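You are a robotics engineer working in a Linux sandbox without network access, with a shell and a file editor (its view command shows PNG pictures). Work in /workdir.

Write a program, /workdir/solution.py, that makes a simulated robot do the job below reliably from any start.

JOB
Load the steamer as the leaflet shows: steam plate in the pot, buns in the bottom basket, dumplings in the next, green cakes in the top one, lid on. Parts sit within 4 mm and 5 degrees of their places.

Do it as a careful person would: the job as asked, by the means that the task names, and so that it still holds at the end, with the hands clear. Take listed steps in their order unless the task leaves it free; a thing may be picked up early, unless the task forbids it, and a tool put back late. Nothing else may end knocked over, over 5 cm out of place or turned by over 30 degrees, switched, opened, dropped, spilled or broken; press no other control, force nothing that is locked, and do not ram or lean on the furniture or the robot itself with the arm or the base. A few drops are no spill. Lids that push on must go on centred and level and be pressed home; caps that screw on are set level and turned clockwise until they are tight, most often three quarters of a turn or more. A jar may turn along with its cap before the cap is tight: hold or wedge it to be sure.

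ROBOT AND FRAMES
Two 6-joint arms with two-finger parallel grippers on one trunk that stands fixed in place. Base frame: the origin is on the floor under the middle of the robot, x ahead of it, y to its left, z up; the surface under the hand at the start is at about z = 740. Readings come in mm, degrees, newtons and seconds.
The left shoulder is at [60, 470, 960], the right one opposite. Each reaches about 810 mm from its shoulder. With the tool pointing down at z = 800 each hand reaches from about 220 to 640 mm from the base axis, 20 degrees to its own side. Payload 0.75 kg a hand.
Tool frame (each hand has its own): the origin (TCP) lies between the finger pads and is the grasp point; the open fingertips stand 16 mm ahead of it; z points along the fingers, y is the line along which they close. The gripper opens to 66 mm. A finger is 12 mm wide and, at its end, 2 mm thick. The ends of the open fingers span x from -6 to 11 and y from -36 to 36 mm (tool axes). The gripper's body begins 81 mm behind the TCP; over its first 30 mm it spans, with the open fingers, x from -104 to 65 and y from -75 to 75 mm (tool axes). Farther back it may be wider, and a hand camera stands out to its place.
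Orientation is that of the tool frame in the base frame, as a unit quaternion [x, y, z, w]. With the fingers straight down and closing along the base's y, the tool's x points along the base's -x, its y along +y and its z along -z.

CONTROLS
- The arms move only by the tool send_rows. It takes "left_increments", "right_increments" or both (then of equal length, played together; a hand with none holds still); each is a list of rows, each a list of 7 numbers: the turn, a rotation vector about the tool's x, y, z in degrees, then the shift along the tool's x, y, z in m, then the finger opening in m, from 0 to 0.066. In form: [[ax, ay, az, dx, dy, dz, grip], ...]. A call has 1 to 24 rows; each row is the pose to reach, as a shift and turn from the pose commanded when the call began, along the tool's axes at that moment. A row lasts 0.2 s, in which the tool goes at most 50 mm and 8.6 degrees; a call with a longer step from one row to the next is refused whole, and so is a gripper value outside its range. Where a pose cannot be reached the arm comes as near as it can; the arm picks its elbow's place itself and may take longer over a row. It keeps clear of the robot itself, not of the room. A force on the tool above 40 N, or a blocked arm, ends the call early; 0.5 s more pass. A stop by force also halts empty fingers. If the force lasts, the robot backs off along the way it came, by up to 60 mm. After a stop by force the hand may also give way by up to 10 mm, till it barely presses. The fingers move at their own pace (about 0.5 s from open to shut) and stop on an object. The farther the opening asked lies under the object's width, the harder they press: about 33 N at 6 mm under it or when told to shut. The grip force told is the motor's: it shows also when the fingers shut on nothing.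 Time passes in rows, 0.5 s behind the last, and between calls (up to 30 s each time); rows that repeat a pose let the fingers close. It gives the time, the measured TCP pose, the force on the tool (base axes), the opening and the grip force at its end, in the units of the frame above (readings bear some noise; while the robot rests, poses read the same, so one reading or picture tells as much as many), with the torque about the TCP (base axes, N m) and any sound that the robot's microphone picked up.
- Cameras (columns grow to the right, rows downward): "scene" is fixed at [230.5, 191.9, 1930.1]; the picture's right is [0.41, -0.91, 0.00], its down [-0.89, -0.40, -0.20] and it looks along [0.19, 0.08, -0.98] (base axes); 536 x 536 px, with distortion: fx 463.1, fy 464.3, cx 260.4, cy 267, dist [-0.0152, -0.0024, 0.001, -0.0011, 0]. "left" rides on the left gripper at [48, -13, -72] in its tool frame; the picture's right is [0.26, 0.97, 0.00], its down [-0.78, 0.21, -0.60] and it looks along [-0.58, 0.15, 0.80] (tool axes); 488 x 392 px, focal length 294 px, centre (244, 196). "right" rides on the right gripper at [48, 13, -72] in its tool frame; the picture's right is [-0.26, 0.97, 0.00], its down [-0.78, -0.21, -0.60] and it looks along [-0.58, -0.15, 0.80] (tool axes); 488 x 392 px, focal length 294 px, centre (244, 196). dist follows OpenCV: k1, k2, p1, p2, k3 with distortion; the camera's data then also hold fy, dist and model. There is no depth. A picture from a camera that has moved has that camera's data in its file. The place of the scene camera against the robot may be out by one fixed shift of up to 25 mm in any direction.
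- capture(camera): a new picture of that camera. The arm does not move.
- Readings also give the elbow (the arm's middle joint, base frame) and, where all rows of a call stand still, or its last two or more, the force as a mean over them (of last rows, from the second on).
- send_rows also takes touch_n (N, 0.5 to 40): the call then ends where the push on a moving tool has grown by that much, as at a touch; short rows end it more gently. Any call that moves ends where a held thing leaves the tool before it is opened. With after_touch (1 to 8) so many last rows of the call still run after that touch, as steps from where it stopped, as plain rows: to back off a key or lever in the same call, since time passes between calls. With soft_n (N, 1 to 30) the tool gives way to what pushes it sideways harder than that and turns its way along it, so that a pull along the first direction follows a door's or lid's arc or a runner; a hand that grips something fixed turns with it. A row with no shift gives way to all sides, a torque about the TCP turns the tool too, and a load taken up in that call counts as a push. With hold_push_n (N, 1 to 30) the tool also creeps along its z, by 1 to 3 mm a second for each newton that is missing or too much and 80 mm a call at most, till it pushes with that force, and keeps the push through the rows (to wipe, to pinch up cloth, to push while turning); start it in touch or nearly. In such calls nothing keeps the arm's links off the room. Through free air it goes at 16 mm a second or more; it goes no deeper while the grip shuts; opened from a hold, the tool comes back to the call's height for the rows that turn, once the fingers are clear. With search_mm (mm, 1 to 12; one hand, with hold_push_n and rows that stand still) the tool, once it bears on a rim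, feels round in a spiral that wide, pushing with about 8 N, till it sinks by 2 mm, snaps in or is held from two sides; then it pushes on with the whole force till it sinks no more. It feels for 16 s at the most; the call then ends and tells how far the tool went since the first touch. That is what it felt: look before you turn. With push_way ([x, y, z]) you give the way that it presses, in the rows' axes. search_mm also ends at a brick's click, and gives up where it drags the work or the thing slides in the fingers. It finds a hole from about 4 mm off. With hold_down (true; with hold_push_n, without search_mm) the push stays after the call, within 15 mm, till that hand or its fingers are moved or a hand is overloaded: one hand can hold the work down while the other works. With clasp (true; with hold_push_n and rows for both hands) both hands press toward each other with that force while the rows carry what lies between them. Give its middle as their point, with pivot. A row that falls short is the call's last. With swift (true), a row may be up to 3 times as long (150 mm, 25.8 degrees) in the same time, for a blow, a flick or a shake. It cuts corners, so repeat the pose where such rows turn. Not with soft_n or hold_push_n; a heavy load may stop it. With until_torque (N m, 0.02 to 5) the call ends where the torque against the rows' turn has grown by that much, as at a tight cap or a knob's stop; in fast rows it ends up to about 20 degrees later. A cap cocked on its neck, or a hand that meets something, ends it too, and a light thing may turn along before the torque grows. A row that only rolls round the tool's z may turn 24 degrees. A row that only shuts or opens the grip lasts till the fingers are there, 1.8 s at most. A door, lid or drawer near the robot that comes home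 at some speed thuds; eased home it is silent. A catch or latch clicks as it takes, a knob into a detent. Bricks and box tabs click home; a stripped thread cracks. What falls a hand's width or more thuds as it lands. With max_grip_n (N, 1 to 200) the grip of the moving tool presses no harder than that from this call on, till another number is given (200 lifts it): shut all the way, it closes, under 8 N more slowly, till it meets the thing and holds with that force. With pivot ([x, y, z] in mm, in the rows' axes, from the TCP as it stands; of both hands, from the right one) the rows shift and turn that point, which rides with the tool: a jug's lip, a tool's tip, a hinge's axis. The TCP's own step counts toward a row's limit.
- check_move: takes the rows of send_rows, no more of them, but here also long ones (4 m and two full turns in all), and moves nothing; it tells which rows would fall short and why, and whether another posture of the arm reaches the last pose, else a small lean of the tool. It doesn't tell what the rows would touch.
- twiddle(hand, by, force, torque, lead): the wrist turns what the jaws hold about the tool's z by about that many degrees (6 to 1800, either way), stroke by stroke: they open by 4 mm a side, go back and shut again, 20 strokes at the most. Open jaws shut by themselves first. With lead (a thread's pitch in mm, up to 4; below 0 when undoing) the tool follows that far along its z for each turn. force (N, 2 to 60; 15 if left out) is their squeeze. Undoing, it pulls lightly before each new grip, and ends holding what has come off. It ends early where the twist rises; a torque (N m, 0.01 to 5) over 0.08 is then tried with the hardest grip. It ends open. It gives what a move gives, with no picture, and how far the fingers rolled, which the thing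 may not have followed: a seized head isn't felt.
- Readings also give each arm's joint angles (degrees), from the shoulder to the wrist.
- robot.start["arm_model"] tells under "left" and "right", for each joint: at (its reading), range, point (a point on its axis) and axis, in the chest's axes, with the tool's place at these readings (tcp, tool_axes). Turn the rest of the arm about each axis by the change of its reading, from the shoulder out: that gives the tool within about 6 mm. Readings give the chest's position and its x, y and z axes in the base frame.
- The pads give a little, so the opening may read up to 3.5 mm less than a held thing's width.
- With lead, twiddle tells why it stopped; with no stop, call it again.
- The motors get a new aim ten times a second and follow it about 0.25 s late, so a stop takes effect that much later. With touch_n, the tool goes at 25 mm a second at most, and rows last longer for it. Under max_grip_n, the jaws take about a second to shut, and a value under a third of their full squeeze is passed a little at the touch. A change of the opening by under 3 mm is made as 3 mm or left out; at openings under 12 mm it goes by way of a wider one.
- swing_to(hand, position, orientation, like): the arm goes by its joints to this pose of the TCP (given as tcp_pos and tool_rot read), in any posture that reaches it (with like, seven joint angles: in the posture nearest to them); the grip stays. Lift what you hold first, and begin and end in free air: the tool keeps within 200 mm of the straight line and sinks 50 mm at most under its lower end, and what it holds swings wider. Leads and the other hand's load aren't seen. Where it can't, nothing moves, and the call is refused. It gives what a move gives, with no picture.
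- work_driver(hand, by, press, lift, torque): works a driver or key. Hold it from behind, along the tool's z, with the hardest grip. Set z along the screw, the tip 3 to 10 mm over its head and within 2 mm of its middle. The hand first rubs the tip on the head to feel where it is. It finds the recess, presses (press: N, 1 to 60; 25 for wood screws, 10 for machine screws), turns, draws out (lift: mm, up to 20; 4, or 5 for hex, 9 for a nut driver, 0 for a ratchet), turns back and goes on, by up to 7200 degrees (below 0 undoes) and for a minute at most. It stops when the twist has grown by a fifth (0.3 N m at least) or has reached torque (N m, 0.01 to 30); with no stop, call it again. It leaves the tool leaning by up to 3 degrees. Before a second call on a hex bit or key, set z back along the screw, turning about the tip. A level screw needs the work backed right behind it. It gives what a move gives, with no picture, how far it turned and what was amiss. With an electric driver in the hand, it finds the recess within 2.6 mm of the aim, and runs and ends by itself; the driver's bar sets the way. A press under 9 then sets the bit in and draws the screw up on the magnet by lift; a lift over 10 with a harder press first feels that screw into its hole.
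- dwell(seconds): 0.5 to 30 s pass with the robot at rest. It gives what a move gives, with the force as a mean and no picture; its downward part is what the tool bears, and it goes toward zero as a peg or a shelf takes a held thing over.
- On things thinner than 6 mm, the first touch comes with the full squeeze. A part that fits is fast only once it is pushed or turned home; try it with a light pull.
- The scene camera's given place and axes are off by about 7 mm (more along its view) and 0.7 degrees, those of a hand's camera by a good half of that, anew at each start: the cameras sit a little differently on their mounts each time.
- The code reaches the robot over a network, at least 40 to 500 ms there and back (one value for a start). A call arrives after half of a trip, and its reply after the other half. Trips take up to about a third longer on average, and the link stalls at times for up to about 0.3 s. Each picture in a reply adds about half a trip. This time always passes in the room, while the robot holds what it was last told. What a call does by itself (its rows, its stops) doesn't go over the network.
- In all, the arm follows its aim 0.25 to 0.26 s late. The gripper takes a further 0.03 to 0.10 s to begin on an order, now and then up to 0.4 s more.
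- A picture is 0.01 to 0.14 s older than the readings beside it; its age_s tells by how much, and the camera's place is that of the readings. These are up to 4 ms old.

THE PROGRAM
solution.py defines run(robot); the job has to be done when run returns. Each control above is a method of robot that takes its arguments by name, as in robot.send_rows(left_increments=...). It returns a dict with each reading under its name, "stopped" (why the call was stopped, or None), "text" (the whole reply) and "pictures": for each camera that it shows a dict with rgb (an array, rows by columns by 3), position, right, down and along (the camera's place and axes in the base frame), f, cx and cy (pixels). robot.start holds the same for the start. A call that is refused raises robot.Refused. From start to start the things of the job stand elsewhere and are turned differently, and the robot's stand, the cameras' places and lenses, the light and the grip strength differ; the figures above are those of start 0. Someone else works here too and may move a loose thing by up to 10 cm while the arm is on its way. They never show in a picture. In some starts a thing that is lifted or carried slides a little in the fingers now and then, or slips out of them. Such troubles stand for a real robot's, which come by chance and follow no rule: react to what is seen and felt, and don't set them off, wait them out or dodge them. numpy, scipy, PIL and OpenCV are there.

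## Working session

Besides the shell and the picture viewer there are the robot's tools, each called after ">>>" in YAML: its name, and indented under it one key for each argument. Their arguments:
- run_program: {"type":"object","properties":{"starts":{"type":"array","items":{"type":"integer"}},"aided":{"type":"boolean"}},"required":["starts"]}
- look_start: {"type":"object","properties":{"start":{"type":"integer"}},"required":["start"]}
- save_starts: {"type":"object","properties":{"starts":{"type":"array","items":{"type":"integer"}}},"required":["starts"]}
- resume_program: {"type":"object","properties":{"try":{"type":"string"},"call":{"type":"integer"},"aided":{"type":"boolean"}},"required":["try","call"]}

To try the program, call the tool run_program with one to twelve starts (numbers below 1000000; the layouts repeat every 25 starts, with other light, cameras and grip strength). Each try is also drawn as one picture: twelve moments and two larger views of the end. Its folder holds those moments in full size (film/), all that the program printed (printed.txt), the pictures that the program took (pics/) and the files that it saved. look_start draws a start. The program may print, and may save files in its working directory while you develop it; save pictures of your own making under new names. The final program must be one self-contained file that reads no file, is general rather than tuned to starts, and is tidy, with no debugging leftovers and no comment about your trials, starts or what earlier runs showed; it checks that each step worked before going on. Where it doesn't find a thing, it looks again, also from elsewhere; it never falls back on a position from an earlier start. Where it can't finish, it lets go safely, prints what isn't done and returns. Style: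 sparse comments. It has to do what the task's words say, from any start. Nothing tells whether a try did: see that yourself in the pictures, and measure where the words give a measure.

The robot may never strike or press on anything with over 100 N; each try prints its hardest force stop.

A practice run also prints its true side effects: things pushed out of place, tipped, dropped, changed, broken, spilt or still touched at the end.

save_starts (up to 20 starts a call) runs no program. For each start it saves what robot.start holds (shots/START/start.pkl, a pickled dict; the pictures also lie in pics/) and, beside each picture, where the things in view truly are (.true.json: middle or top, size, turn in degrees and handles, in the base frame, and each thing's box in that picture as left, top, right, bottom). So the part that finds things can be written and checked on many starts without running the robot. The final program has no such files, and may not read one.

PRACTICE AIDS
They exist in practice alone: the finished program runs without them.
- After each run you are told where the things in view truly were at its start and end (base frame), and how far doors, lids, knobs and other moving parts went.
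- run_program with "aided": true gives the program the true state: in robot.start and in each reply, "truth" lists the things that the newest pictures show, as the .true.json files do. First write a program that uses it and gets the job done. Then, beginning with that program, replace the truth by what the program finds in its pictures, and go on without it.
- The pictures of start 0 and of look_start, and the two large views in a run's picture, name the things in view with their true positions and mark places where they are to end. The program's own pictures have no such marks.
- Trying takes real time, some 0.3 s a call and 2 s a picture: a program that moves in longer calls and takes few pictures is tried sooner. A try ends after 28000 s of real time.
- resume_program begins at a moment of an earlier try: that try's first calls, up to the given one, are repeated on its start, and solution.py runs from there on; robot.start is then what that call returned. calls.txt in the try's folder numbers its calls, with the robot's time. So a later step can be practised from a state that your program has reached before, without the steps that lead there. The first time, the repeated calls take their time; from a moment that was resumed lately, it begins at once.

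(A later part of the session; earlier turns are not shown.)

```bash
cd /workdir; wc -l src/*; cat src/e_job.py
```

```text
  111 src/a_kin.py
  161 src/b_vis.py
  329 src/b_zfit.py
  151 src/c_arm.py
  196 src/d_room.py
  814 src/e_job.py
   41 src/z_dev.py
 1803 total


# ---------------------------------------------------------------- the job

# Tool poses that sweep each arm's side of the table: x, y, z, yaw, lean, roll.
SURVEY = {
    'left': [(330, 700, 1010, 0, -12, 0), (400, 680, 1000, -30, -8, -15), (330, 600, 1020, -20, 10, 12),
             (430, 560, 1000, -55, 0, -20), (300, 480, 1020, 15, -15, -15), (380, 450, 1030, -25, 22, 10),
             (230, 400, 1020, -25, -18, 10), (420, 360, 1010, 0, 20, -18), (400, 280, 1000, 30, 0, -22),
             (330, 260, 1000, -20, 0, 22), (450, 220, 1010, -70, 0, 18), (300, 230, 1000, -60, -10, -15),
             (230, 130, 1000, -15, -20, 12), (370, 90, 1000, 15, 20, 0), (340, 40, 990, 45, 0, -20),
             (290, 50, 980, -50, -5, 20)],
    'right': [(250, -480, 1010, 20, -15, -10), (400, -480, 1010, 35, 0, -20), (520, -430, 1000, 45, 10, 15),
              (360, -450, 1000, 70, 0, 18), (480, -340, 1010, 50, 22, -10), (520, -260, 1000, 95, -5, -15),
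              (400, -280, 1010, 10, 0, 20), (240, -280, 1010, 20, -18, -12), (330, -220, 1000, 60, 0, 20),
              (480, -160, 1010, 25, 25, -10), (400, -140, 1000, 60, 10, -22), (230, -100, 1000, 15, -20, -12),
              (370, -70, 1000, -5, 15, 12), (350, -50, 1010, 40, 22, -15), (300, -20, 1000, 15, 5, 22),
              (330, -100, 990, 80, -5, 10)]}
# From its resting pose the right camera watches the pot.
REST = {'left': (290, 560, 1060, 0, 0), 'right': (400, -470, 1020, 90, 20)}
COUNT = {'pot': 1, 'lid': 1, 'basket': 3, 'plate': 1, **FOOD}
# Where the leaflet puts things: height on the part below, and the foods' radius and first angle from the far handle.
SEAT = {('plate', 'pot'): 74., ('basket', 'pot'): 90., ('basket', 'basket'): 45., ('lid', 'basket'): 45.}
RINGS = {'bun': (41., 45.), 'dumpling': (44., 36.), 'cake': (44., 36.)}
# The tilt from which food falls back on its foot.
RIGHTS_ITSELF = {'bun': 66., 'dumpling': 28., 'cake': 50.}
# The share of its outline that has to show for a thing to count as there. A bun's is often lost in shade.
PRESENT = {'bun': .38, 'dumpling': .42, 'cake': .42, 'plate': .6, 'basket': .62, 'lid': .6}
EASY, BEARABLE = 22., 45.
TRIES = 9
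# A pot farther than this from the left shoulder is slid nearer, by at most so much.
FAR, SLIDE = 580., 44.


class Place:
    """Where a thing is to be let go: on a part of the steamer, or freely on the table."""

    def __init__(self, kind, offset, base=None, tip=0., hover=0.):
        self.kind, self.offset, self.base, self.tip, self.hover = kind, np.array(offset, float), base, tip, hover
        self.yaw, self.nudge, self.lean, self.misses = None, np.zeros(3), 0., 0

    def thing(self):
        return Thing(self.kind, self.base.put(self.offset) if self.base else self.offset)

    def poses(self, pos, rot, yaws):
        """Tool poses for these grasps and yaws. Food may lean towards the left arm on the edge of its foot."""
        goal = self.thing()
        edge = unit((shoulder('left') - goal.pos) * [1, 1, 0]) * .8 * goal.shape.radius
        spin = turn(unit(np.cross(UP, edge)) * self.lean)
        goal = Thing(self.kind, goal.pos + edge - spin @ edge + UP * self.hover, spin @ UP)
        return around(goal, *tipped(goal.shape, pos, rot, self.tip), yaws)

    def missed(self, thing):
        """Leads the next attempt against this one's error."""
        self.misses += 1
        off = (thing.pos - self.thing().pos) * [1, 1, 0]
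        if norm(off) < 6:
            self.nudge = .6 * self.nudge - .4 * off


def presence(thing):
    return PRESENT[thing.kind] - .12 * tumbled(thing)


def half_turn(angle):
    return (angle + 90) % 180 - 90


def apart(a, b):
    return norm((a.pos - b.pos)[:2])


class Job:
    def __init__(self, robot):
        self.robot, self.room = robot, Room()
        self.left, self.right = self.arms = Arm(robot, 'left'), Arm(robot, 'right')
        self.left.other, self.right.other = self.right, self.left
        self.active, self.stack, self.pot_known, self.may_slide = None, [], False, True
        self.wall = np.array([-14., -58., 40.])
        self.dice = np.random.default_rng(1)
        self.to_do = ['steam plate', 'bottom basket', 'buns', 'middle basket', 'dumplings', 'top basket', 'cakes', 'lid']

    # ------------------------------------------------------------ moving about

    def rest(self, arm):
        return arm.joints(np.array(REST[arm.hand][:3]), tool(*REST[arm.hand][3:]))

    def travel(self, arm, q):
        if self.active not in (None, arm):
            self.travel(self.active, self.rest(self.active))
        self.active = arm
        if not arm.load:
            arm.opening = OPEN
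        arm.follow(self.room.route(arm, q, self.room.things))

    def view(self, arm, thing, aim=None, like=None, used=(), towards=None):
        """A picture with the thing at about `aim` in the tool's frame, and the tool turned about as given.

        It is taken away from the places used before, or from about the direction given.
        """
        yaw, lean, far = np.mgrid[0:360:15., -15:61:15., 1:3.1:.5].reshape(3, -1)
        rot, radius = tool(yaw, lean), thing.shape.radius
        pos = thing.middle - np.einsum('nij,nj->ni', rot, np.outer(far, aim or (5 - .5 * radius, 0, 70 + radius)))
        cost = self.room.rate(arm, pos, rot, [], OPEN, self.room.things, margin=10)
        cost += 5 * (far - 1) + (lean / 40) ** 2 + between(rot, arm.pose()[1] if like is None else like) / 40
        eye = pos + rot @ arm.mount()[0]
        for other in used:
            cost += 6 * ramp(unit(eye - thing.middle) @ unit(other - thing.middle), np.cos(.5), 1)
        if towards is not None:
            cost += 30 * norm(unit(eye - thing.middle) - towards)
        order, skin = np.argsort(cost)[:25], thing.put(thing.shape.skin[::3] * [.9, .9, 1] + UP * 2)
        best = min(order, key=lambda i: cost[i] + 12 * hidden(skin, eye[i], self.room.but(thing)).mean())
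        if cost[best] > 120:
            raise Trouble('the %s cannot be looked at' % thing.kind)
        self.travel(arm, arm.joints(pos[best], rot[best]))
        return arm.look()

    def views(self, arm, thing, count):
        views = []
        for _ in range(count):
            views.append(self.view(arm, thing, used=[v.pos for v in views]))
        return views

    def nearer_arm(self, thing):
        return self.left if thing.pos[1] > 0 or (self.active is self.left and thing.pos[1] > -80) else self.right

    # ------------------------------------------------------------ mapping

    def sweep(self, arm, jitter=0.):
        views = []
        for station in SURVEY[arm.hand]:
            station = station + self.dice.uniform(-1, 1, 6) * jitter * [25, 25, 10, 10, 5, 5]
            q = arm.joints(station[:3], tool(*station[3:]))
            if in_range(q) and self.room.gaps(*body(arm, q[None], OPEN), self.room.things).min() > 25:
                self.travel(arm, q)
                views.append(arm.look())
        return views

    def spot_all(self, views):
        found = []
        for kind, count in COUNT.items():
            found += detect(kind, views, found, most=count)
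        return found

    def align(self, arm, found, known):
        """Levels the arm's frame on the table and lays it over what the other arm has seen."""
        flat = [t for t in found if t.tilt < 6 and abs(self.room.off_board(t.pos)) > 15]
        pairs = [(t.pos, k.pos) for t in found for k in known if t.kind == k.kind and norm(t.pos - k.pos) < 35]
        pairs, feet = np.reshape(pairs, (-1, 2, 3)), np.reshape([t.pos for t in flat], (-1, 3))

        def moved(points, v):
            rel = points - shoulder(arm.hand)
            pitched = rel + np.radians(v[1]) * np.cross(unit(np.cross(UP, rel)), rel)
            return shoulder(arm.hand) + pitched @ turn(UP * v[0]).T + v[2:]

        def errors(v):
            return np.r_[moved(feet, v)[:, 2] - self.room.level(feet),
                         (moved(pairs[:, 0], v) - pairs[:, 1])[:, :2].ravel() / 2, v / [1, .4, 8, 8, 6]]

        v = least_squares(errors, np.zeros(5), loss='soft_l1').x
        arm.cal[:2] += v[:2]
        arm.shift = arm.shift + v[2:]
        dbg('align', arm.hand, v, len(pairs), errors(v)[:len(feet)])

    def survey(self):
        for arm in self.arms[::-1]:
            arm.swing(self.rest(arm))
        views, features = {}, []
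        for arm in self.arms:
            views[arm] = []
            for jitter in (0., 1., 1.):
                views[arm] += self.sweep(arm, jitter)
                points, doubt = calibrate(arm, views[arm])
                dbg('calibrated', arm.hand, len(points), float(doubt), arm.cal)
                if doubt < .45:
                    break
            else:
                raise Trouble('the %s camera could not be calibrated' % arm.hand)
            features.append(points)
            arm.grey = table_grey(views[arm])
            for view in views[arm]:
                view.update()
            self.room.board = find_board(views[arm])
            self.align(arm, self.spot_all(views[arm]), self.room.things)
            for view in views[arm]:
                view.update()
            self.merge(arm, self.spot_all(views[arm]), views[arm])
        views = views[self.left] + views[self.right]
        self.room.board = find_board(views)
        for kind, count in COUNT.items():
            if len(self.loose(kind)) > count:
                ranked = sorted(self.loose(kind), key=lambda t: -fit(t, facing(t, views), self.room.but(t)).match)
                dbg('SURPLUS', [(t.kind, t.pos) for t in ranked[count:]])
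                self.room.things = self.room.but(*ranked[count:])
        self.stack = self.stock('pot', 1)[:1]
        if not self.stack:
            raise Trouble('the pot cannot be found')
        self.room.leaflet = find_leaflet(np.vstack(features), self.stack[0])
        self.room.things = self.real(self.room.things)
        self.room.extent = cv2.convexHull(np.float32([t.pos[:2] for t in self.room.things]))
        dbg('board', self.room.board, 'leaflet', self.room.leaflet)
        for t in self.room.things: dbg('thing', t.kind, t.middle, float(t.tilt), float(t.match), t.points, t.yaw)
        for kind, count in COUNT.items():
            self.stock(kind, count - (kind == 'pot'))

    def real(self, things):
        """These things without the leaflet's drawings of them."""
        return [t for t in things if t in self.stack or self.room.off_leaflet(t.middle) > 10]

    def merge(self, arm, found, views):
        for thing in self.real(found):
            twins = [t for t in self.room.things if clash(t, thing)]
            if not twins:
                self.room.things.append(thing)
                if thing.kind == 'basket':
                    thing.yaw = slat_direction(thing, facing(thing, views))
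            elif twins[0].kind == thing.kind in ('plate', *FOOD) and thing.pos[1] * SIDE[arm.hand] > 0:
                twins[0].become(thing)

    def levels(self, kind):
        """The heights at which a thing of this kind can have come to lie."""
        top = [t for t in self.stack if t.kind != 'plate' or kind in FOOD][-1:]
        if kind in FOOD:
            return [z + k for z in [TABLE] + [t.pos[2] + FLOOR - BOARD / 2 for t in top] for k in (0, 20)]
        return [TABLE + 4, TABLE + 22] + [t.pos[2] + SEAT.get((kind, t.kind), 0) + 4 for t in top]

    def loose(self, kind):
        return [t for t in self.room.but(*self.stack) if t.kind == kind]

    def stock(self, kind, count):
        """The loose things of this kind, after a look all over the table if there are too few."""
        for arm in self.arms:
            missing = count - len(self.loose(kind))
            if missing > 0:
                dbg('STOCK', kind, missing, arm.hand)
                views = self.sweep(arm, 1.)
                if self.stack and arm is self.left:
                    views += self.views(arm, self.stack[-1], 2)
                self.merge(arm, detect(kind, views, self.room.things, self.levels(kind), missing), views)
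        return self.loose(kind)

    def lying_on(self, part):
        return [t for t in self.room.things if t.kind in FOOD and t.middle[2] > part.pos[2]
                and norm((t.middle - part.pos)[:2]) < part.shape.radius - 8]

    def refit(self, thing, views, least, **spreads):
        """Updates the thing from the views. False if it is not there, None if they do not show its place."""
        seen = fit(thing, views, self.room.but(thing), **spreads)
        dbg('  refit', thing.kind, seen.middle, seen.middle - thing.middle, 'tilt', float(seen.tilt), 'match', float(seen.match), seen.points) if seen.points else None
        if seen.points < 20:
            return None
        if seen.match > least:
            thing.become(seen)
        return seen.match > least

    def examine(self, thing):
        """Measures the thing from close by, however it lies. False if it is not there."""
        views, others = self.views(self.nearer_arm(thing), thing, 3), self.room.but(thing)
        seen = fit_tumbled(thing, views, others)
        if wrong_way_up(seen, views, others):
            seen = fit(Thing(seen.kind, seen.pos + 24 * seen.axis, -seen.axis), views, others, tilt=8)
        dbg('examined', seen.middle, float(seen.tilt), float(seen.match), seen.points)
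        if seen.match < presence(seen) + .06 * (thing.kind in FOOD):
            return False
        thing.become(seen)
        if thing.kind == 'basket':
            thing.yaw = slat_direction(thing, views)
        return True

    def search(self, thing):
        """Looks around for a thing that is no longer where it was, and drops it from the map if it is gone."""
        dbg('SEARCH', thing.kind, thing.pos)
        arm, others, views = self.nearer_arm(thing), self.room.but(thing), []
        centre = Thing('lid', thing.pos)
        for _ in range(5):
            views.append(self.view(arm, centre, (-40, 0, 180), used=[v.pos for v in views]))
            found = self.real(detect(thing.kind, views, others, self.levels(thing.kind))) if len(views) > 1 else []
            if found:
                thing.become(found[0])
                dbg('found', thing.middle, float(thing.tilt), float(found[0].match), found[0].points)
                if self.examine(thing):
                    return
        self.room.things.remove(thing)
        raise Trouble('a %s is gone from its place' % thing.kind)

    def confirm(self, thing):
        if not self.examine(thing):
            self.search(thing)

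    # ------------------------------------------------------------ planning

    def pick_costs(self, arm, thing, things, roomy=(18, 8)):
        pos, rot = around(thing, *grasps(thing)[:2], YAWS)
        ways, width = [-rot[..., 2] * APPROACH, UP * LIFT], GRIPS[thing.kind][2]
        return np.array([self.room.rate(arm, pos, rot, ways, min(width + k, OPEN), things + [thing]) for k in roomy])
< truncated lines 304-529 >
...()
        below = Thing(thing.kind, arm.carried(arm.load).middle)
        floors = [t.pos[2] + (FLOOR if thing.kind in FOOD else t.shape.height)
                  for t in self.stack if apart(t, below) < t.shape.radius]
        below.pos[2] = max(floors + [self.room.level(below.pos)])
        self.release(arm, thing, below)
        self.search(thing)

    def relay(self, thing, place, to_beat=np.inf, reserved=()):
        """Sets the thing down where the left arm gets at it well, unless that costs more than given.

        Food that has tumbled is turned towards upright on the way.
        """
        ways, things = [(0., 0., 0.)], self.room.but(thing) + list(reserved)
        if tumbled(thing):
            # Each way is an extra cost, the tilt that is left and the height of the release.
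            most = RIGHTS_ITSELF[thing.kind]
            ways = [(0., most / 2, 0.), (4., most, 0.), (14., most, 10.), (28., most, 22.)]
            ways += [(35., 100., 0.)] * (thing.tilt > 135 and thing.kind != 'bun') + [(100., thing.tilt, 0.)]
        options = [(np.inf,) * 5]
        for extra, tip, hover in ways:
            if options[0][0] > extra + 12:
                option = self.best_relay(thing, place, things, tip, hover)
                options = sorted(options + [(extra + option[0], *option)], key=lambda option: option[0])
        _, cost, arm, there, in_way = options[0]
        if min(cost, to_beat) > 3 * BEARABLE:
            self.confirm(thing)
            raise Trouble('the %s is out of reach' % thing.kind)
        if cost >= to_beat:
            return False
        for piece in in_way:
            self.set_aside(piece, [there.thing()])
        overturned = tumbled(thing)
        self.transfer(arm, thing, there)
        if overturned:
            self.search(thing)
        return True

    def set_aside(self, piece, reserved=()):
        self.relay(piece, Place(piece.kind, UP * 270, self.stack[0]), reserved=reserved)

    def bring(self, thing, place):
        if thing.kind in FOOD:
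            self.choose_release(thing, place)
        for _ in range(4):
            if tumbled(thing):
                self.relay(thing, place)
        if tumbled(thing):
            raise Trouble('the %s does not stand up' % thing.kind)
        direct = self.plan(self.left, thing, place)[0]
        if direct > EASY:
            self.relay(thing, place, direct)
        self.transfer(self.left, thing, place)

    # ------------------------------------------------------------ the pot

    def shift_steamer(self, shift):
        pot = self.stack[0]
        for thing in [t for t in self.room.things if t is pot or (apart(t, pot) < 80 and t.pos[2] > pot.pos[2] + 50)]:
            thing.pos = thing.pos + shift

    def to_axis(self, point):
        pot = self.stack[0]
        return (pot.put(UP * (point - pot.pos)[2]) - point) * [1, 1, 0]

    def wall_seen(self):
        """Where the right camera sees the pot's wall, counted from the pot's mapped place."""
        spot = red_wall(self.right.look(), self.stack[0])
        dbg('  wall', None if spot is None else spot - self.stack[0].pos - self.wall)
        return self.wall if spot is None else spot - self.stack[0].pos

    def watch_pot(self):
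        shift = self.wall_seen() - self.wall
        if norm(shift) > 18:
            self.shift_steamer(shift)
            self.pot_known = False
            raise Trouble('the pot had been moved')

    def measure(self, top):
        """Fits the pot and the topmost part from the same views, taken around the near handle."""
        pot, self.pot_known = self.stack[0], False
        for _ in range(4):
            inward = shoulder('left') - pot.pos
            near = np.degrees(np.arctan2(inward[1], inward[0]))
            near += 0 if pot.yaw is None else np.clip(half_turn(pot.yaw - near), -40, 40)
            centre = Thing('lid', [*pot.pos[:2], (pot.middle[2] + top.middle[2]) / 2])
            views = [self.view(self.left, centre, (-110, 0, 165), towards=turn(UP * (near + angle)) @ [.55, 0, .84])
                     for angle in (-60, 0, 60)]
            up, tilt = (1.5, 1.) if top.kind in ('pot', 'plate') else (.3, .02)
            seen = max((fit(pot, views, self.room.but(pot), side, up, tilt) for side in (2., 7.)), key=worth)
            dbg('  pot', seen.pos, seen.pos - pot.pos, float(seen.match), seen.points, [np.round(v.pos - pot.pos).tolist() for v in views])
            found = seen.points > 45 and seen.match > .5
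            shift = seen.pos - pot.pos if found else self.wall_seen() - self.wall
            self.shift_steamer(shift)
            if found and norm(shift) < 12:
                break
        else:
            raise Trouble('the pot cannot be measured')
        pot.axis = seen.axis
        pot.yaw, self.wall, self.pot_known = handle_direction(pot, views[1:2]), self.wall_seen(), True
        dbg('  handle', float(pot.yaw), 57.3 * pot.axis[:2])
        if top is not pot:
            if not self.refit(top, views, .5, side=3., up=3., tilt=1.5):
                if top in self.stack:
                    raise Trouble('the %s is not where it was' % top.kind)
                self.search(top)
            elif top.kind == 'basket':
                top.yaw = slat_direction(top, views)

    def slide_pot(self):
        """Brings a far pot a little nearer to the left arm."""
        pot = self.stack[0]
        spots = pot.pos + np.vstack([circle(72) * SLIDE * k for k in (0, .5, .75, 1)])
        room = np.min([norm((spots - t.pos)[:, :2]) - t.shape.radius - 18 * (t.kind in FOOD) for t in self.room.but(pot)]
                      + [self.room.off_board(spots) + 6], axis=0) - pot.shape.radius
        far = norm((spots - shoulder('left'))[:, :2]) + 3 * np.maximum(-room, 0)
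        goal, lag = spots[np.argmin(far)], 3.
        dbg('SLIDE', goal - pot.pos, float(far[0]), float(far.min()))
        if far[0] > FAR and far.min() < far[0] - 15:
            for _ in range(2):
                way = (goal - pot.pos) * [1, 1, 0]
                if 6 < norm(way) < SLIDE + 1 and abs(lag) < 22:
                    self.draw(pot, way + unit(way) * lag)
                    lag += (goal - pot.pos) @ unit(way) - 2

    def draw(self, pot, way):
        """Draws the empty pot along with the open fingers inside it."""
        arm = self.left
        for lean in (12, 24, 36):
            rot = tool(np.degrees(np.arctan2(-way[1], -way[0])), lean)
            touch = pot.pos + unit(way) * (44 - lean / 3) + UP * 81 - rot[:, 2] * 16
            clear = touch - unit(way) * 14
            if in_range(arm.joints(np.array([clear + UP * LIFT, touch + way]), rot), -.1).all():
                self.travel(arm, arm.joints(clear + UP * LIFT, rot))
                self.watch_pot()
                arm.line(clear, rot)
                self.shift_steamer(way)
                try:
                    arm.line(touch + way, rot, 5.)
                    dbg('  slid', way, arm.pose()[0] - touch)
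                finally:
                    self.pot_known = self.may_slide = False
                    arm.line(arm.pose()[0] - unit(way) * 12, rot)
                    arm.line(arm.pose()[0] + UP * LIFT, rot)
                return self.measure(pot)

    # ------------------------------------------------------------ the leaflet's steps

    def sits(self, part, place, slack):
        """Whether the part is in its place, to a fine tolerance that each step of slack widens."""
        pot, goal = self.stack[0], place.thing()
        off = max(apart(part, goal), norm(self.to_axis(part.pos)) - max(norm(self.to_axis(place.base.pos)) - 2, 0))
        twist = 0 if place.yaw is None else abs(half_turn(part.yaw - pot.yaw))
        tilt = np.degrees(norm(part.axis - pot.axis))
        dbg('SEATED', part.kind, part.pos - goal.pos, 'pot', -self.to_axis(part.pos)[:2], float(tilt), float(twist), slack)
        return (off < 2.4 + .35 * slack and twist < 2.8 + .45 * slack
                and abs(part.pos[2] - goal.pos[2]) < 3 + .3 * slack and tilt < 1.1 + .4 * slack)

    def seat(self, place, part=None):
        """Sets a part on the steamer, if need be again, till it is measured to sit in its place."""
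        pot, kind, base = self.stack[0], place.kind, place.base
        for _ in range(TRIES):
            try:
                if not self.pot_known:
                    self.measure(part if part in self.room.things and apart(part, pot) < 40 else self.stack[-1])
                if self.may_slide:
                    self.slide_pot()
                    self.may_slide = False
                way = self.to_axis(base.put(UP * SEAT[kind, base.kind]))
                place.offset = UP * SEAT[kind, base.kind] + way / max(norm(way), 1)
                place.yaw = pot.yaw if kind == 'basket' else None
                if part not in self.room.things:
                    if not (self.stock(kind, 1) or self.stock(kind, 1)):
                        break
                    part = min(self.loose(kind), key=lambda t: apart(t, pot))
                if apart(part, pot) > 40:
                    for piece in self.lying_on(part):
                        self.set_aside(piece)
                self.bring(part, place)
                self.measure(part)
                if self.sits(part, place, min(place.misses, 3)):
                    self.room.things = self.room.but(*set(self.lying_on(base)) - set(self.lying_on(part)))
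                    self.stack.append(part)
                    return part
                place.missed(part)
            except Trouble as trouble:
                print('trying again:', trouble)
        raise Trouble('the %s could not be seated' % kind)

    def inspect(self, basket):
        """Measures the basket and all that lies in it."""
        if not self.pot_known:
            self.measure(basket)
        views = self.views(self.left, basket, 2)
        seen = fit(basket, views, self.room.but(basket), side=2., up=1., tilt=.3)
        dbg('  basket', seen.pos - basket.pos, float(seen.match), seen.points)
        self.pot_known = seen.match > .5 and apart(seen, basket) < 3.5
        if not self.pot_known:
            self.measure(basket)
            views = self.views(self.left, basket, 2)
            seen = fit(basket, views, self.room.but(basket), side=2., up=1., tilt=.3)
        for piece in self.lying_on(basket):
            expected = piece.pos = piece.pos + seen.pos - basket.pos
            least, tilt = (.42, 1.) if piece.kind == 'bun' else (.54, 4.)
            if (self.refit(piece, views, least, side=3., up=1.5, tilt=tilt) and norm(piece.pos - expected) < 6
                    and not wrong_way_up(piece, views, self.room.but(piece))):
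                piece.pos = piece.pos - seen.pos + basket.pos
            else:
                self.confirm(piece)

    def next_move(self, basket, kind, places):
        """The piece to move next and its place in the basket, or None when all lie right."""
        pieces, inside = self.loose(kind), self.lying_on(basket)
        for piece in inside:
            place = min(places, key=lambda p: apart(p.thing(), piece))
            dbg('  lies', piece.kind, piece.pos - place.thing().pos, float(piece.tilt), place.misses)
            crowded = any(apart(place.thing(), other) < 1.9 * piece.shape.radius for other in inside if other is not piece)
            if piece.kind != kind or (crowded and apart(place.thing(), piece) > 12):
                return piece, None
        for piece in sorted(inside, key=lambda t: -min(apart(p.thing(), t) for p in places)):
            place = min(places, key=lambda p: apart(p.thing(), piece))
            # It has to be in place both as the basket stands and as the pot does.
            off = max(norm((piece.pos - place.thing().pos + k * self.to_axis(basket.pos))[:2]) for k in (-.5, .5))
            if (off > min(3.5 + .1 * place.misses, 4.) or piece.tilt > 12 or piece.pos[2] - place.thing().pos[2] > 6
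                    or (off > 3 + .25 * place.misses and self.plan(self.left, piece, place)[0] < 15 * off)):
                place.missed(piece)
                return piece, place
        for place in sorted(places, key=lambda p: -norm(p.thing().pos - shoulder('left'))):
            if all(apart(place.thing(), piece) > 12 for piece in inside):
                return min([t for t in pieces if t not in inside], key=lambda t: norm(t.pos - shoulder('left'))), place

    def fill(self, seat, kind):
        """Lays the food in its ring in the top basket, the far places first."""
        pot, basket, (radius, first) = self.stack[0], self.stack[-1], RINGS[kind]
        places, ahead = [Place(kind, UP, basket) for _ in range(FOOD[kind])], half_turn(pot.yaw)
        for attempt in range(2 * TRIES + len(places)):
            try:
                if attempt:
                    self.inspect(basket)
                    self.keep_seated(basket, seat)
                yaw = ahead + (half_turn(pot.yaw - ahead) + half_turn(basket.yaw - ahead)) / 2 + first
                for place, way in zip(places, circle(len(places)) @ turn(UP * yaw).T):
                    place.offset = way * radius + UP * FLOOR + self.to_axis(basket.pos) / 2
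                if all(len(self.stock(kind, len(places))) < len(places) for _ in range(2)):
                    break
                move = self.next_move(basket, kind, places)
                if move:
                    self.bring(*move) if move[1] else self.set_aside(move[0])
                    continue
                self.measure(basket)
                if self.sits(basket, seat, 4):
                    return
            except Trouble as trouble:
                print('trying again:', trouble)
        raise Trouble('the %ss could not be laid in their places' % kind)

    def keep_seated(self, basket, seat):
        """Seats a basket again, with all that is in it, if it has been nudged off its place."""
        if not self.sits(basket, seat, 4):
            self.stack.pop()
            try:
                self.seat(seat, basket)
            finally:
                self.stack += [basket] * (basket not in self.stack)
            self.inspect(basket)

    def load(self):
        self.survey()
        base = self.stack[0]
        self.seat(Place('plate', UP, base))
        self.to_do.pop(0)
        for kind in FOOD:
            place = Place('basket', UP, base)
            base = self.seat(place)
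            self.to_do.pop(0)
            self.fill(place, kind)
            self.to_do.pop(0)
        self.seat(Place('lid', UP, base))
        self.to_do.pop(0)

    def park(self):
        if self.active:
            self.travel(self.active, self.rest(self.active))


def run(robot):
    job = Job(robot)
    for work in (job.load, job.park):
        try:
            work()
        except Exception as trouble:
            print('stopped:', trouble)
            dbg(__import__('traceback').format_exc())
    print('not done: ' + ', '.join(job.to_do) if job.to_do else 'the steamer is loaded')
```

```bash
cd /workdir; sed -n 300,532p src/e_job.py
```

```text
    def choose_release(self, piece, place):
        """Sets how far the food leans and hovers as it is let go, so that the fingers clear the basket's rim."""
        (pos, rot, cost), totals = grasps(place.thing()), {}
        for place.lean, place.hover in itertools.product((0., 4., 8., 12., 16.), (0., 4.)):
            best = (self.put_costs(self.left, place, self.room.but(piece), pos, rot).min(1) + cost).min()
            totals[place.lean, place.hover] = best + place.lean / 2 + 1.3 * place.hover
        place.lean, place.hover = min(totals, key=totals.get)
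        dbg('  lean', place.lean, place.hover, np.array(list(totals.values())))

    def plan(self, arm, thing, place):
        """Cost, tool pose and opening of the best grasp that also serves at the place."""
        others, (pos, rot, cost) = self.room.but(thing), grasps(thing)
        pick = self.pick_costs(arm, thing, others) + cost[:, None]
        for failed in thing.failed_grasps:
            pick += 10 * ramp(between(around(thing, pos, rot, YAWS)[1].reshape(-1, 3, 3), failed), 35, 15).reshape(len(pos), -1)
        put = self.put_costs(arm, place, others, pos, rot, YAWS + (0 if place.yaw is None else place.yaw - thing.yaw))
        any_way = put.min(1, keepdims=True)
        if place.yaw is not None:
            any_way = np.minimum(any_way + 20, np.minimum(put, np.roll(put, len(YAWS) // 2, 1)))
        total = pick + any_way
        k, g, y = np.unravel_index(np.argmin(total), total.shape)
        pos, rot = around(thing, pos[g:g + 1], rot[g:g + 1], YAWS[y:y + 1])
        dbg('  plan', arm.hand, thing.kind, 'grasp', int(g), 'yaw', float(YAWS[y]), 'cost', float(pick[k, g, y]), float(total[k, g, y]))
        return total[k, g, y], pos[0, 0], rot[0, 0], min(GRIPS[thing.kind][2] + (18, 8)[k], OPEN)

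    def level_spots(self, radius):
        spots = GRID[::4, ::4].reshape(-1, 3)
        edge = self.room.off_board(spots)
        on_table = np.array([cv2.pointPolygonTest(self.room.extent, tuple(s[:2]), True) > 0 for s in spots])
        spots = spots[(edge < -28) | (on_table & (edge > radius + 8))]
        return spots + np.outer(self.room.level(spots), UP)

    def best_relay(self, thing, place, things, tip, hover):
        """Cost, arm, place and food in the way for bringing the thing to where the left arm can take it on."""
        pos, rot, cost = grasps(Thing(thing.kind, thing.pos))
        final = self.put_costs(self.left, place, things, pos, rot).min(1) + cost
        pos, rot, cost = grasps(thing)
        spots = self.level_spots(thing.shape.radius)
        gaps = np.array([norm((spots - t.pos)[:, :2]) - t.shape.radius - 14 * (t.kind == 'pot')
                         for t in things]) - thing.shape.radius
        movable = [thing.kind not in FOOD and t.kind in FOOD and t in self.room.things for t in things]
        cleared = (gaps < 10) & np.array(movable)[:, None]
        room = np.where(cleared, 99, gaps).min(0)
        crowding = np.where(room > 8, 8 * np.exp(-abs(room) / (60 if tumbled(thing) else 12)), np.inf)
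        crowding += 6 * cleared.sum(0) + norm(spots - thing.pos) / 80
        best = np.inf, None, None, []
        for arm in self.arms:
            pick, tried = self.pick_costs(arm, thing, things).min((0, 2)) + cost, []
            far = np.array([norm((spots - shoulder(hand))[:, :2]) for hand in ('left', arm.hand)])
            for i in np.argsort(crowding + (np.maximum(far - 560, 0) ** 2).sum(0) / 2500):
                if len(tried) < 10 and pick.min() + crowding[i] < best[0] and all(norm(spots[i] - s) > 25 for s in tried):
                    tried.append(spots[i])
                    there = Place(thing.kind, spots[i], None, tip, hover)
                    rest = list(itertools.compress(things, ~cleared[:, i]))
                    total = ((pick + self.put_costs(arm, there, rest, pos, rot).min(1)).min() + crowding[i]
                             + (self.pick_costs(self.left, Thing(thing.kind, spots[i]), rest, (18,)).min((0, 2)) + final).min())
                    if total < best[0]:
                        best = total, arm, there, list(itertools.compress(things, cleared[:, i]))
        dbg('  relay', thing.kind, tip, hover, float(best[0]), best[1] and best[1].hand, best[2] and best[2].offset, [t.kind for t in best[3]])
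        return best

    # ------------------------------------------------------------ handling

    def approach(self, arm, thing, place):
        """Brings the open fingers before the thing and measures it. Returns the tool pose and opening that grasp it."""
        cost, pos, rot, opening = self.plan(arm, thing, place)
        views = [self.view(arm, thing, like=rot, used=[pos - rot[..., 2] * APPROACH + rot @ arm.mount()[0]])]
        tilt, least = 8. if thing.kind in ('dumpling', 'cake') and not tumbled(thing) else 2., presence(thing)
        for attempt in range(5):
            before = thing.middle
            if not (self.refit(thing, views, least, side=4. if attempt else 7., up=3. if attempt else 2., tilt=tilt)
                    and fit(thing, views[-1:], self.room.but(thing), side=2., up=2., tilt=2.).match > least):
                self.search(thing)
                raise Trouble('the %s had been moved' % thing.kind)
            if thing.kind == 'basket':
                thing.yaw = slat_direction(thing, views)
            if attempt < 2:
                self.check_neighbours(thing, views[-1])
            pos = pos + thing.middle - before
            if attempt and norm(pos - arm.pose()[0] - rot[..., 2] * APPROACH) < 9:
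                return pos, rot, opening
            cost, pos, rot, opening = self.plan(arm, thing, place)
            if cost > 4 * BEARABLE:
                raise Trouble('the %s cannot be grasped there' % thing.kind)
            self.travel(arm, arm.joints(pos - rot[..., 2] * APPROACH, rot))
            views[1:] = [arm.look()]
        raise Trouble('the %s does not keep still' % thing.kind)

    def check_neighbours(self, thing, view):
        for other in self.room.but(thing, *self.stack):
            if apart(other, thing) < 130 + thing.shape.radius:
                if self.refit(other, [view], presence(other) - .1, side=3., up=1., tilt=1.) is False:
                    self.confirm(other)

    def take(self, arm, thing, place):
        pos, rot, opening = self.approach(arm, thing, place)
        radius, _, width, force = GRIPS[thing.kind]
        thing.failed_grasps.append(rot)
        arm.set_fingers(opening)
        arm.line(pos, rot)
        for _ in range(3):
            arm.set_fingers(0., max_grip_n=force)
            if arm.width < width + 2.5:
                break
            arm.lower(-2.)
        dbg('grasped', thing.kind, arm.width, (arm.pose()[0] - pos) @ rot)
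        if not width - 3.3 < arm.width < width + 2.5:
            raise Trouble('the grasp missed the %s' % thing.kind)
        pos, rot = arm.taken_at = arm.pose()
        self.room.things.remove(thing)
        arm.load = Thing(thing.kind, (thing.pos - pos) @ rot, thing.axis @ rot)
        arm.load.pos[1] += radius * np.sign(arm.load.middle[1]) - arm.load.middle[1]
        arm.load.yaw = None if thing.yaw is None else thing.yaw - heading(rot)
        arm.grasp = arm.load.copy()
        arm.line(pos + UP * LIFT, rot)
        self.check_load(arm)
        if radius:
            # A basket swings about the pinched spot as the pads close on its wall.
            arm.load.yaw += np.degrees((arm.load.middle - arm.grasp.middle)[0] / arm.grasp.middle[1])

    def check_load(self, arm):
        """Refits the load, which can slide between the pads and swing about their line."""
        if arm.grasp.axis[2] > -.5:  # held from below or from the side, only to be turned over
            return
        (pos, rot), guess = arm.pose(), arm.carried(arm.grasp)
        turns = rot.T * np.array([[1.], [1. if guess.kind == 'bun' else 4.], [1.]])
        slides = np.array([[2.1, 0, 1.3], [0, .5, 0], [-.3, 0, .5]]) if guess.kind in FOOD else np.diag([3., .5, 3.])
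        modes = np.vstack([np.c_[slides @ rot.T, np.zeros((3, 3))],
                           np.c_[np.cross(np.radians(turns), guess.middle - pos - rot @ PINCH), turns]])
        seen = fit(guess, [arm.look()], modes=modes)
        dbg('  load', (seen.middle - guess.middle) @ rot, 'axis', 57.3 * (seen.axis - guess.axis) @ rot, 'match', float(seen.match), seen.points, arm.width)
        if seen.points > 15 and seen.match > (.7 if seen.kind == 'plate' else .4):
            arm.load.become(Thing(seen.kind, (seen.pos - pos) @ rot, seen.axis @ rot))

    def put_pose(self, arm, place, keep=False):
        """The tool pose that stands the load on its place: the best one, or the one turned as now."""
        (pos, rot), held, goal = arm.pose(), arm.carried(arm.load), place.thing()
        pos, rot = ((pos - held.pos) @ upright(held.axis))[None], (upright(held.axis).T @ rot)[None]
        turned = heading(tipped(goal.shape, pos, rot, place.tip)[1][0])
        yaws, extra = heading(arm.pose()[1]) - turned + (np.zeros(1) if keep else np.arange(-180, 180, 5.)), 0
        if place.yaw is not None:
            twist = half_turn(place.yaw - arm.load.yaw - heading(arm.pose()[1]))
            extra = 0 if keep else 20 * (np.arange(-180, 180, 5) % 180 != 0) + abs(np.arange(-180, 180, 5) + twist) / 30
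            yaws = yaws + (0 if keep and abs(twist) > 15 else twist)
        if not keep:
            cost = self.put_costs(arm, place, self.room.things, pos, rot, yaws)[0] + extra
            dbg('  put', float(cost.min()))
            if cost.min() > 4 * BEARABLE:
                raise Trouble('the %s cannot be put down as it is held' % held.kind)
            yaws = yaws[[np.argmin(cost)]]
        pos, rot = place.poses(pos, rot, yaws)
        return pos[0, 0] + place.nudge, rot[0, 0]

    def put(self, arm, thing, place):
        pos, rot = self.put_pose(arm, place)
        self.travel(arm, arm.joints(pos + UP * LIFT, rot))
        if place.base:
            self.watch_pot()
        self.check_load(arm)
        above, press = (0. if place.hover else 5., .5) if thing.kind in FOOD else (17., 2.5)
        pos, rot = self.put_pose(arm, place, keep=True)
        if thing.kind == 'plate' and place.base:  # centred before it enters the pot's collar
            arm.settle(arm.joints(pos + UP * 29, rot), 1., arm.load.pos)
            above = 6.
        arm.line(*arm.pose(arm.raised(arm.joints(pos, rot), above)))
        if thing.kind not in ('cake', 'plate'):  # their outlines are unsure this low down
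            self.check_load(arm)
        pos, rot = self.put_pose(arm, place, keep=True)
        if place.base:
            arm.settle(arm.raised(arm.joints(pos, rot), above), .65, arm.load.pos)
        if not place.hover:
            arm.lower(arm.pose()[0][2] - pos[2] + press)
        dbg('  down', arm.carried(arm.load).pos - place.thing().pos, float(arm.carried(arm.load).tilt))
        if arm.pose()[0][2] - pos[2] > 10:
            arm.line(pos + UP * LIFT, rot, 8.)
            self.pot_known &= not place.base
            raise Trouble('something is in the way of the %s' % thing.kind)
        self.release(arm, thing, None if place.tip else place.thing())

    def release(self, arm, thing, there=None):
        thing.become(there or arm.carried(arm.load))
        thing.yaw = None if arm.load.yaw is None else arm.load.yaw + heading(arm.pose()[1])
        self.room.things.append(thing)
        arm.load = None
        self.back_off(arm, thing)

    def back_off(self, arm, thing):
        arm.set_fingers(min(GRIPS[thing.kind][2] + (6 if thing.kind in FOOD else 14), OPEN))
        pos, rot = arm.pose()
        for way in (UP * LIFT, -rot[:, 2] * LIFT, UP * LIFT / 2):
            if in_range(arm.joints(pos + way, rot), .08):
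                return arm.line(pos + way, rot, 8.)

    def transfer(self, arm, thing, place):
        dbg('TRANSFER', arm.hand, thing.kind, thing.pos, place.thing().pos, place.tip)
        try:
            self.take(arm, thing, place)
            self.put(arm, thing, place)
            thing.failed_grasps.clear()
        except Exception as trouble:
            dbg('failed:', trouble)
            self.recover(arm, thing, isinstance(trouble, Slip))
            raise

    def recover(self, arm, thing, slipped):
        """Frees the hand after a transfer went wrong: puts the load back, or looks where it fell."""
        if not arm.load:
            if arm.opening < OPEN:
                self.back_off(arm, thing)
                self.confirm(thing)
            return
        pos, rot = arm.taken_at
        for _ in range(3):
            try:
                if not slipped and norm(arm.pose()[0] - pos) > 8:
                    self.travel(arm, arm.joints(pos + UP * LIFT, rot))
                    arm.line(pos, rot, 8.)
            except Trouble as trouble:
                print('while putting back:', trouble)
                slipped = isinstance(trouble, Slip)
        if slipped:
            thing.failed_grasps.clear()
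        below = Thing(thing.kind, arm.carried(arm.load).middle)
        floors = [t.pos[2] + (FLOOR if thing.kind in FOOD else t.shape.height)
                  for t in self.stack if apart(t, below) < t.shape.radius]
        below.pos[2] = max(floors + [self.room.level(below.pos)])
        self.release(arm, thing, below)
        self.search(thing)

    def relay(self, thing, place, to_beat=np.inf, reserved=()):
        """Sets the thing down where the left arm gets at it well, unless that costs more than given.

        Food that has tumbled is turned towards upright on the way.
```

```bash
cd /workdir; grep -v '   follow\|   route' runs/021_start51/notes.txt | grep -n 'bun\|TRANSFER\|SEARCH\|STOCK' | cut -c1-160 | sed -n 12,140p; cat runs/021_start51/printed.txt | head -30
```

```text
71:136 TRANSFER right cake [364.3 -68.6 748.6] [354. -36. 748.] 95
84:155 SEARCH cake [353.6 -36.7 770. ]
94:174 TRANSFER left dumpling [288.8   5.7 746.7] [306.  72. 748.] 0.00
114:193 TRANSFER left cake [368.4 -54.2 766.4] [438.  72. 740.] 25.00
127:208 SEARCH cake [438.1  70.3 749.2]
130:218 TRANSFER right plate [ 570.  -207.5  739.6] [282. -36. 748.] 0.00
141:236 TRANSFER left plate [282. -36. 748.] [513.2 207.3 814.3] 0.00
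163:264 TRANSFER left basket [547.5 434.2 740.1] [513.2 207.3 830.7] 0.00
170:276 SEARCH basket [549.3 435.7 740. ]
174:286 TRANSFER left basket [547.8 434.  740.3] [513.2 207.3 830.7] 0.00
185:303 SEARCH basket [551.6 429.5 740. ]
193:320 TRANSFER left basket [550.7 429.  740.2] [513.1 207.3 830.7] 0.00
211:347   plan left bun grasp 7 yaw 190.00 cost 3.45 7.87
212:347 TRANSFER left bun [232.4 226.7 745.9] [552.4 217.7 844. ] 0.00
213:347   plan left bun grasp 7 yaw 190.00 cost 3.45 7.87
214:350   refit bun [233.5 226.6 763.1] [0.5 0.  0.7] tilt 2.16 match 0.84 48
215:350   refit bun [261.  125.6 764.8] [ 0.2 -0.2  0. ] tilt 4.55 match 0.83 20
216:350   plan left bun grasp 7 yaw 190.00 cost 3.42 7.84
217:352   refit bun [233.7 227.  766.2] [0.2 0.4 3.1] tilt 0.73 match 0.52 96
218:352 SEARCH bun [233.5 227.  749.7]
222:362 failed: the bun had been moved
226:366   plan left bun grasp 7 yaw 170.00 cost 3.68 8.10
227:366 TRANSFER left bun [234.7 225.8 746. ] [552.4 217.7 844. ] 0.00
228:366   plan left bun grasp 7 yaw 170.00 cost 3.68 8.10
229:368   refit bun [232.6 226.9 763.3] [ 0.1 -0.1  1. ] tilt 8.68 match 0.81 48
230:368   refit bun [260.8 125.3 764.8] [-0.2 -0.2  0. ] tilt 4.57 match 0.83 20
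231:368   plan left bun grasp 7 yaw 170.00 cost 3.62 8.04
232:370   refit bun [232.3 226.7 763. ] [-0.2 -0.3 -0.3] tilt 10.01 match 0.60 96
233:370   refit bun [259.8 124.9 764.9] [-1.  -0.4  0.1] tilt 4.61 match 0.57 13
234:374 grasped bun 47.30 [ 1.7  0.2 -0.6]
237:377 failed: the bun slipped out of the fingers
238:379 SEARCH bun [296.7 233.1 748. ]
241:393 STOCK bun 1 left
242:429 STOCK bun 1 right
243:462 STOCK bun 1 left
244:499 STOCK bun 1 right
254:<run_path>.Trouble: the buns could not be laid in their places
laid dumpling 177; laid cake 90; shifts {8, 1} twist 3
trying again: the basket slipped out of the fingers
trying again: the pot had been moved
trying again: the bun had been moved
trying again: a bun is gone from its place
stopped: the buns could not be laid in their places
not done: buns, middle basket, dumplings, top basket, cakes, lid
calls 533 real 2388 cpu 321
```

```bash
cd /workdir; grep -v '   follow\|   route' runs/021_start51/notes.txt | sed -n 160,256p | cut -c1-200; cat tmp/c8.py; sed -n 370,385p runs/021_start51/calls.txt | cut -c1-250
```

```text
264   refit plate [512.3 206.8 825.8] [-0.9 -0.6  0.1] tilt 0.31 match 0.93 324
264 SEATED plate [-0.9 -0.5  0.1] pot [-0.9 -0.5] 0.16 0.00 0
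264   plan left basket grasp 7 yaw 290.00 cost 1.78 1.92
264 TRANSFER left basket [547.5 434.2 740.1] [513.2 207.3 830.7] 0.00
264   plan left basket grasp 7 yaw 290.00 cost 1.78 1.92
267   refit basket [548.1 434.4 766.2] [0.4 0.1 0.1] tilt 0.63 match 0.89 198
267   plan left basket grasp 7 yaw 290.00 cost 1.79 1.93
269   refit basket [548.2 434.6 766.3] [0.1 0.1 0. ] tilt 0.42 match 0.84 420
273 grasped basket 10.90 [-0.5  1.3 -0.1]
274 failed: the basket slipped out of the fingers
276 SEARCH basket [549.3 435.7 740. ]
280 found [548.1 434.1 766.1] 0.45 0.89 428
286 examined [548.  434.1 766.3] 0.59 0.86 624
286   plan left basket grasp 7 yaw 290.00 cost 1.78 1.96
286 TRANSFER left basket [547.8 434.  740.3] [513.2 207.3 830.7] 0.00
286   plan left basket grasp 7 yaw 290.00 cost 1.78 1.96
288   refit basket [548.6 433.8 766.2] [ 0.6 -0.3 -0.1] tilt 0.59 match 0.89 200
288   plan left basket grasp 7 yaw 290.00 cost 1.78 1.96
290   refit basket [548.8 434.  765.9] [ 0.2  0.3 -0.3] tilt 0.41 match 0.83 424
294 grasped basket 10.60 [-0.7  1.5 -1.9]
296   load [-4.3 -0.9  1.4] axis [0.5 0.6 0. ] match 0.76 113 10.60
296 INJECT [-25.7  44.6   0. ]
296   put 2.23
299   wall [ 25.6 -44.9   0. ]
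299 failed: the pot had been moved
303 SEARCH basket [551.6 429.5 740. ]
307 found [551.  428.8 766.2] 0.47 0.89 441
313 examined [550.9 429.  766.2] 0.42 0.86 630
319   pot [512.8 207.3 740.7] [-0.   0.2  0. ] 0.84 644 [[-15.0, 156.0, 324.0], [-141.0, 67.0, 324.0], [-131.0, -89.0, 324.0]]
320   wall [-0.  -0.6  0. ]
320   handle 150.00 [0.2 0. ]
320   refit plate [512.1 206.9 825.9] [-0.   0.1  0.1] tilt 0.36 match 0.93 323
320   plan left basket grasp 6 yaw 70.00 cost 1.90 2.01
320 TRANSFER left basket [550.7 429.  740.2] [513.1 207.3 830.7] 0.00
320   plan left basket grasp 6 yaw 70.00 cost 1.90 2.01
322   refit basket [550.4 428.9 766.2] [-0.5 -0.1  0.1] tilt 0.50 match 0.86 195
322   plan left basket grasp 6 yaw 70.00 cost 1.90 2.01
324   refit basket [550.4 429.  766.4] [0.  0.1 0.2] tilt 0.43 match 0.83 365
328 grasped basket 10.00 [ 0.5 -0.3 -1.3]
330   load [ 2.3  0.4 -1.7] axis [3.6 0.6 0.1] match 0.47 47 9.90
330   put 3.98
333   wall [0.3 0.5 0. ]
334   load [4.3 0.1 1.7] axis [0.9 0.5 0. ] match 0.78 45 9.90
336   load [4.2 0.2 1.2] axis [0.8 0.6 0. ] match 0.79 45 10.00
338   down [ 0.6  0.6 -1.3] 0.33
346   pot [512.9 207.2 740.8] [ 0.1 -0.1  0. ] 0.77 87 [[-14.0, 156.0, 342.0], [-143.0, 67.0, 339.0], [-130.0, -89.0, 339.0]]
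347   wall [-0.   0.5  0. ]
347   handle 150.00 [0.2 0. ]
347   refit basket [512.  208.  856.7] [-1.2  0.8 -0. ] tilt 0.32 match 0.81 710
347 SEATED basket [-1.3  0.8 -0. ] pot [-1.3  0.8] 0.11 1.50 0
347   lean 0.00 0.00 [ 5.6  8.6  7.3 10.1  8.8 11.5 11.3 13.6 13.9 15.6]
347   plan left bun grasp 7 yaw 190.00 cost 3.45 7.87
347 TRANSFER left bun [232.4 226.7 745.9] [552.4 217.7 844. ] 0.00
347   plan left bun grasp 7 yaw 190.00 cost 3.45 7.87
350   refit bun [233.5 226.6 763.1] [0.5 0.  0.7] tilt 2.16 match 0.84 48
350   refit bun [261.  125.6 764.8] [ 0.2 -0.2  0. ] tilt 4.55 match 0.83 20
350   plan left bun grasp 7 yaw 190.00 cost 3.42 7.84
352   refit bun [233.7 227.  766.2] [0.2 0.4 3.1] tilt 0.73 match 0.52 96
352 SEARCH bun [233.5 227.  749.7]
356 found [232.3 227.5 762.2] 9.76 0.79 96
362   pleats True 27.41
362 examined [232.5 227.  762.3] 8.80 0.66 144
362 failed: the bun had been moved
366   basket [ 0.3 -0.1  0. ] 0.84 415
366 SEATED basket [-1.3  0.8 -0. ] pot [-1.3  0.8] 0.11 1.50 4
366   lean 0.00 0.00 [ 5.6  8.6  7.3 10.1  8.8 11.5 11.3 13.6 13.9 15.6]
366   plan left bun grasp 7 yaw 170.00 cost 3.68 8.10
366 TRANSFER left bun [234.7 225.8 746. ] [552.4 217.7 844. ] 0.00
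366   plan left bun grasp 7 yaw 170.00 cost 3.68 8.10
368   refit bun [232.6 226.9 763.3] [ 0.1 -0.1  1. ] tilt 8.68 match 0.81 48
368   refit bun [260.8 125.3 764.8] [-0.2 -0.2  0. ] tilt 4.57 match 0.83 20
368   plan left bun grasp 7 yaw 170.00 cost 3.62 8.04
370   refit bun [232.3 226.7 763. ] [-0.2 -0.3 -0.3] tilt 10.01 match 0.60 96
370   refit bun [259.8 124.9 764.9] [-1.  -0.4  0.1] tilt 4.61 match 0.57 13
374 grasped bun 47.30 [ 1.7  0.2 -0.6]
376   load [ 0.2  0.2 -0.3] axis [ 0.3 -0.  -0.2] match 0.51 36 47.30
376   put 5.26
377 failed: the bun slipped out of the fingers
379 SEARCH bun [296.7 233.1 748. ]
393   basket [ 0.1  0.1 -0.1] 0.84 425
393 SEATED basket [-1.3  0.8 -0. ] pot [-1.3  0.8] 0.11 1.50 4
393 STOCK bun 1 left
429 STOCK bun 1 right
462 STOCK bun 1 left
499 STOCK bun 1 right
532 Traceback (most recent call last):
  File "solution.py", line 1758, in run
    work()
    ~~~~^^
  File "solution.py", line 1744, in load
    self.fill(place, kind)
    ~~~~~~~~~^^^^^^^^^^^^^
  File "solution.py", line 1723, in fill
    raise Trouble('the %ss could not be laid in their places' % kind)
<run_path>.Trouble: the buns could not be laid in their places

import sys; sys.path.insert(0,'/workdir')
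from dev import *
log=loadlog('runs/'+sys.argv[1]); a,b=int(sys.argv[2]),int(sys.argv[3]); kind=sys.argv[4]; last=None
for i in range(a,b):
    T=sorted((t['centre'],t['tilt']) for t in log[i][2].get('truth') or [] if kind in t['name'])
    if T!=last and T: print(i,log[i][0][:4],T)
    last=T or last
370 1135.2 s send_rows
371 1138.0 s send_rows
372 1141.0 s send_rows
373 1142.6 s send_rows
374 1145.7 s send_rows
375 1146.1 s capture
376 1151.5 s send_rows
377 1153.5 s send_rows
378 1156.9 s send_rows
379 1159.6 s send_rows
380 1160.1 s capture
381 1165.1 s send_rows
382 1165.5 s capture
383 1174.4 s send_rows
384 1174.9 s capture
385 1182.4 s send_rows
```

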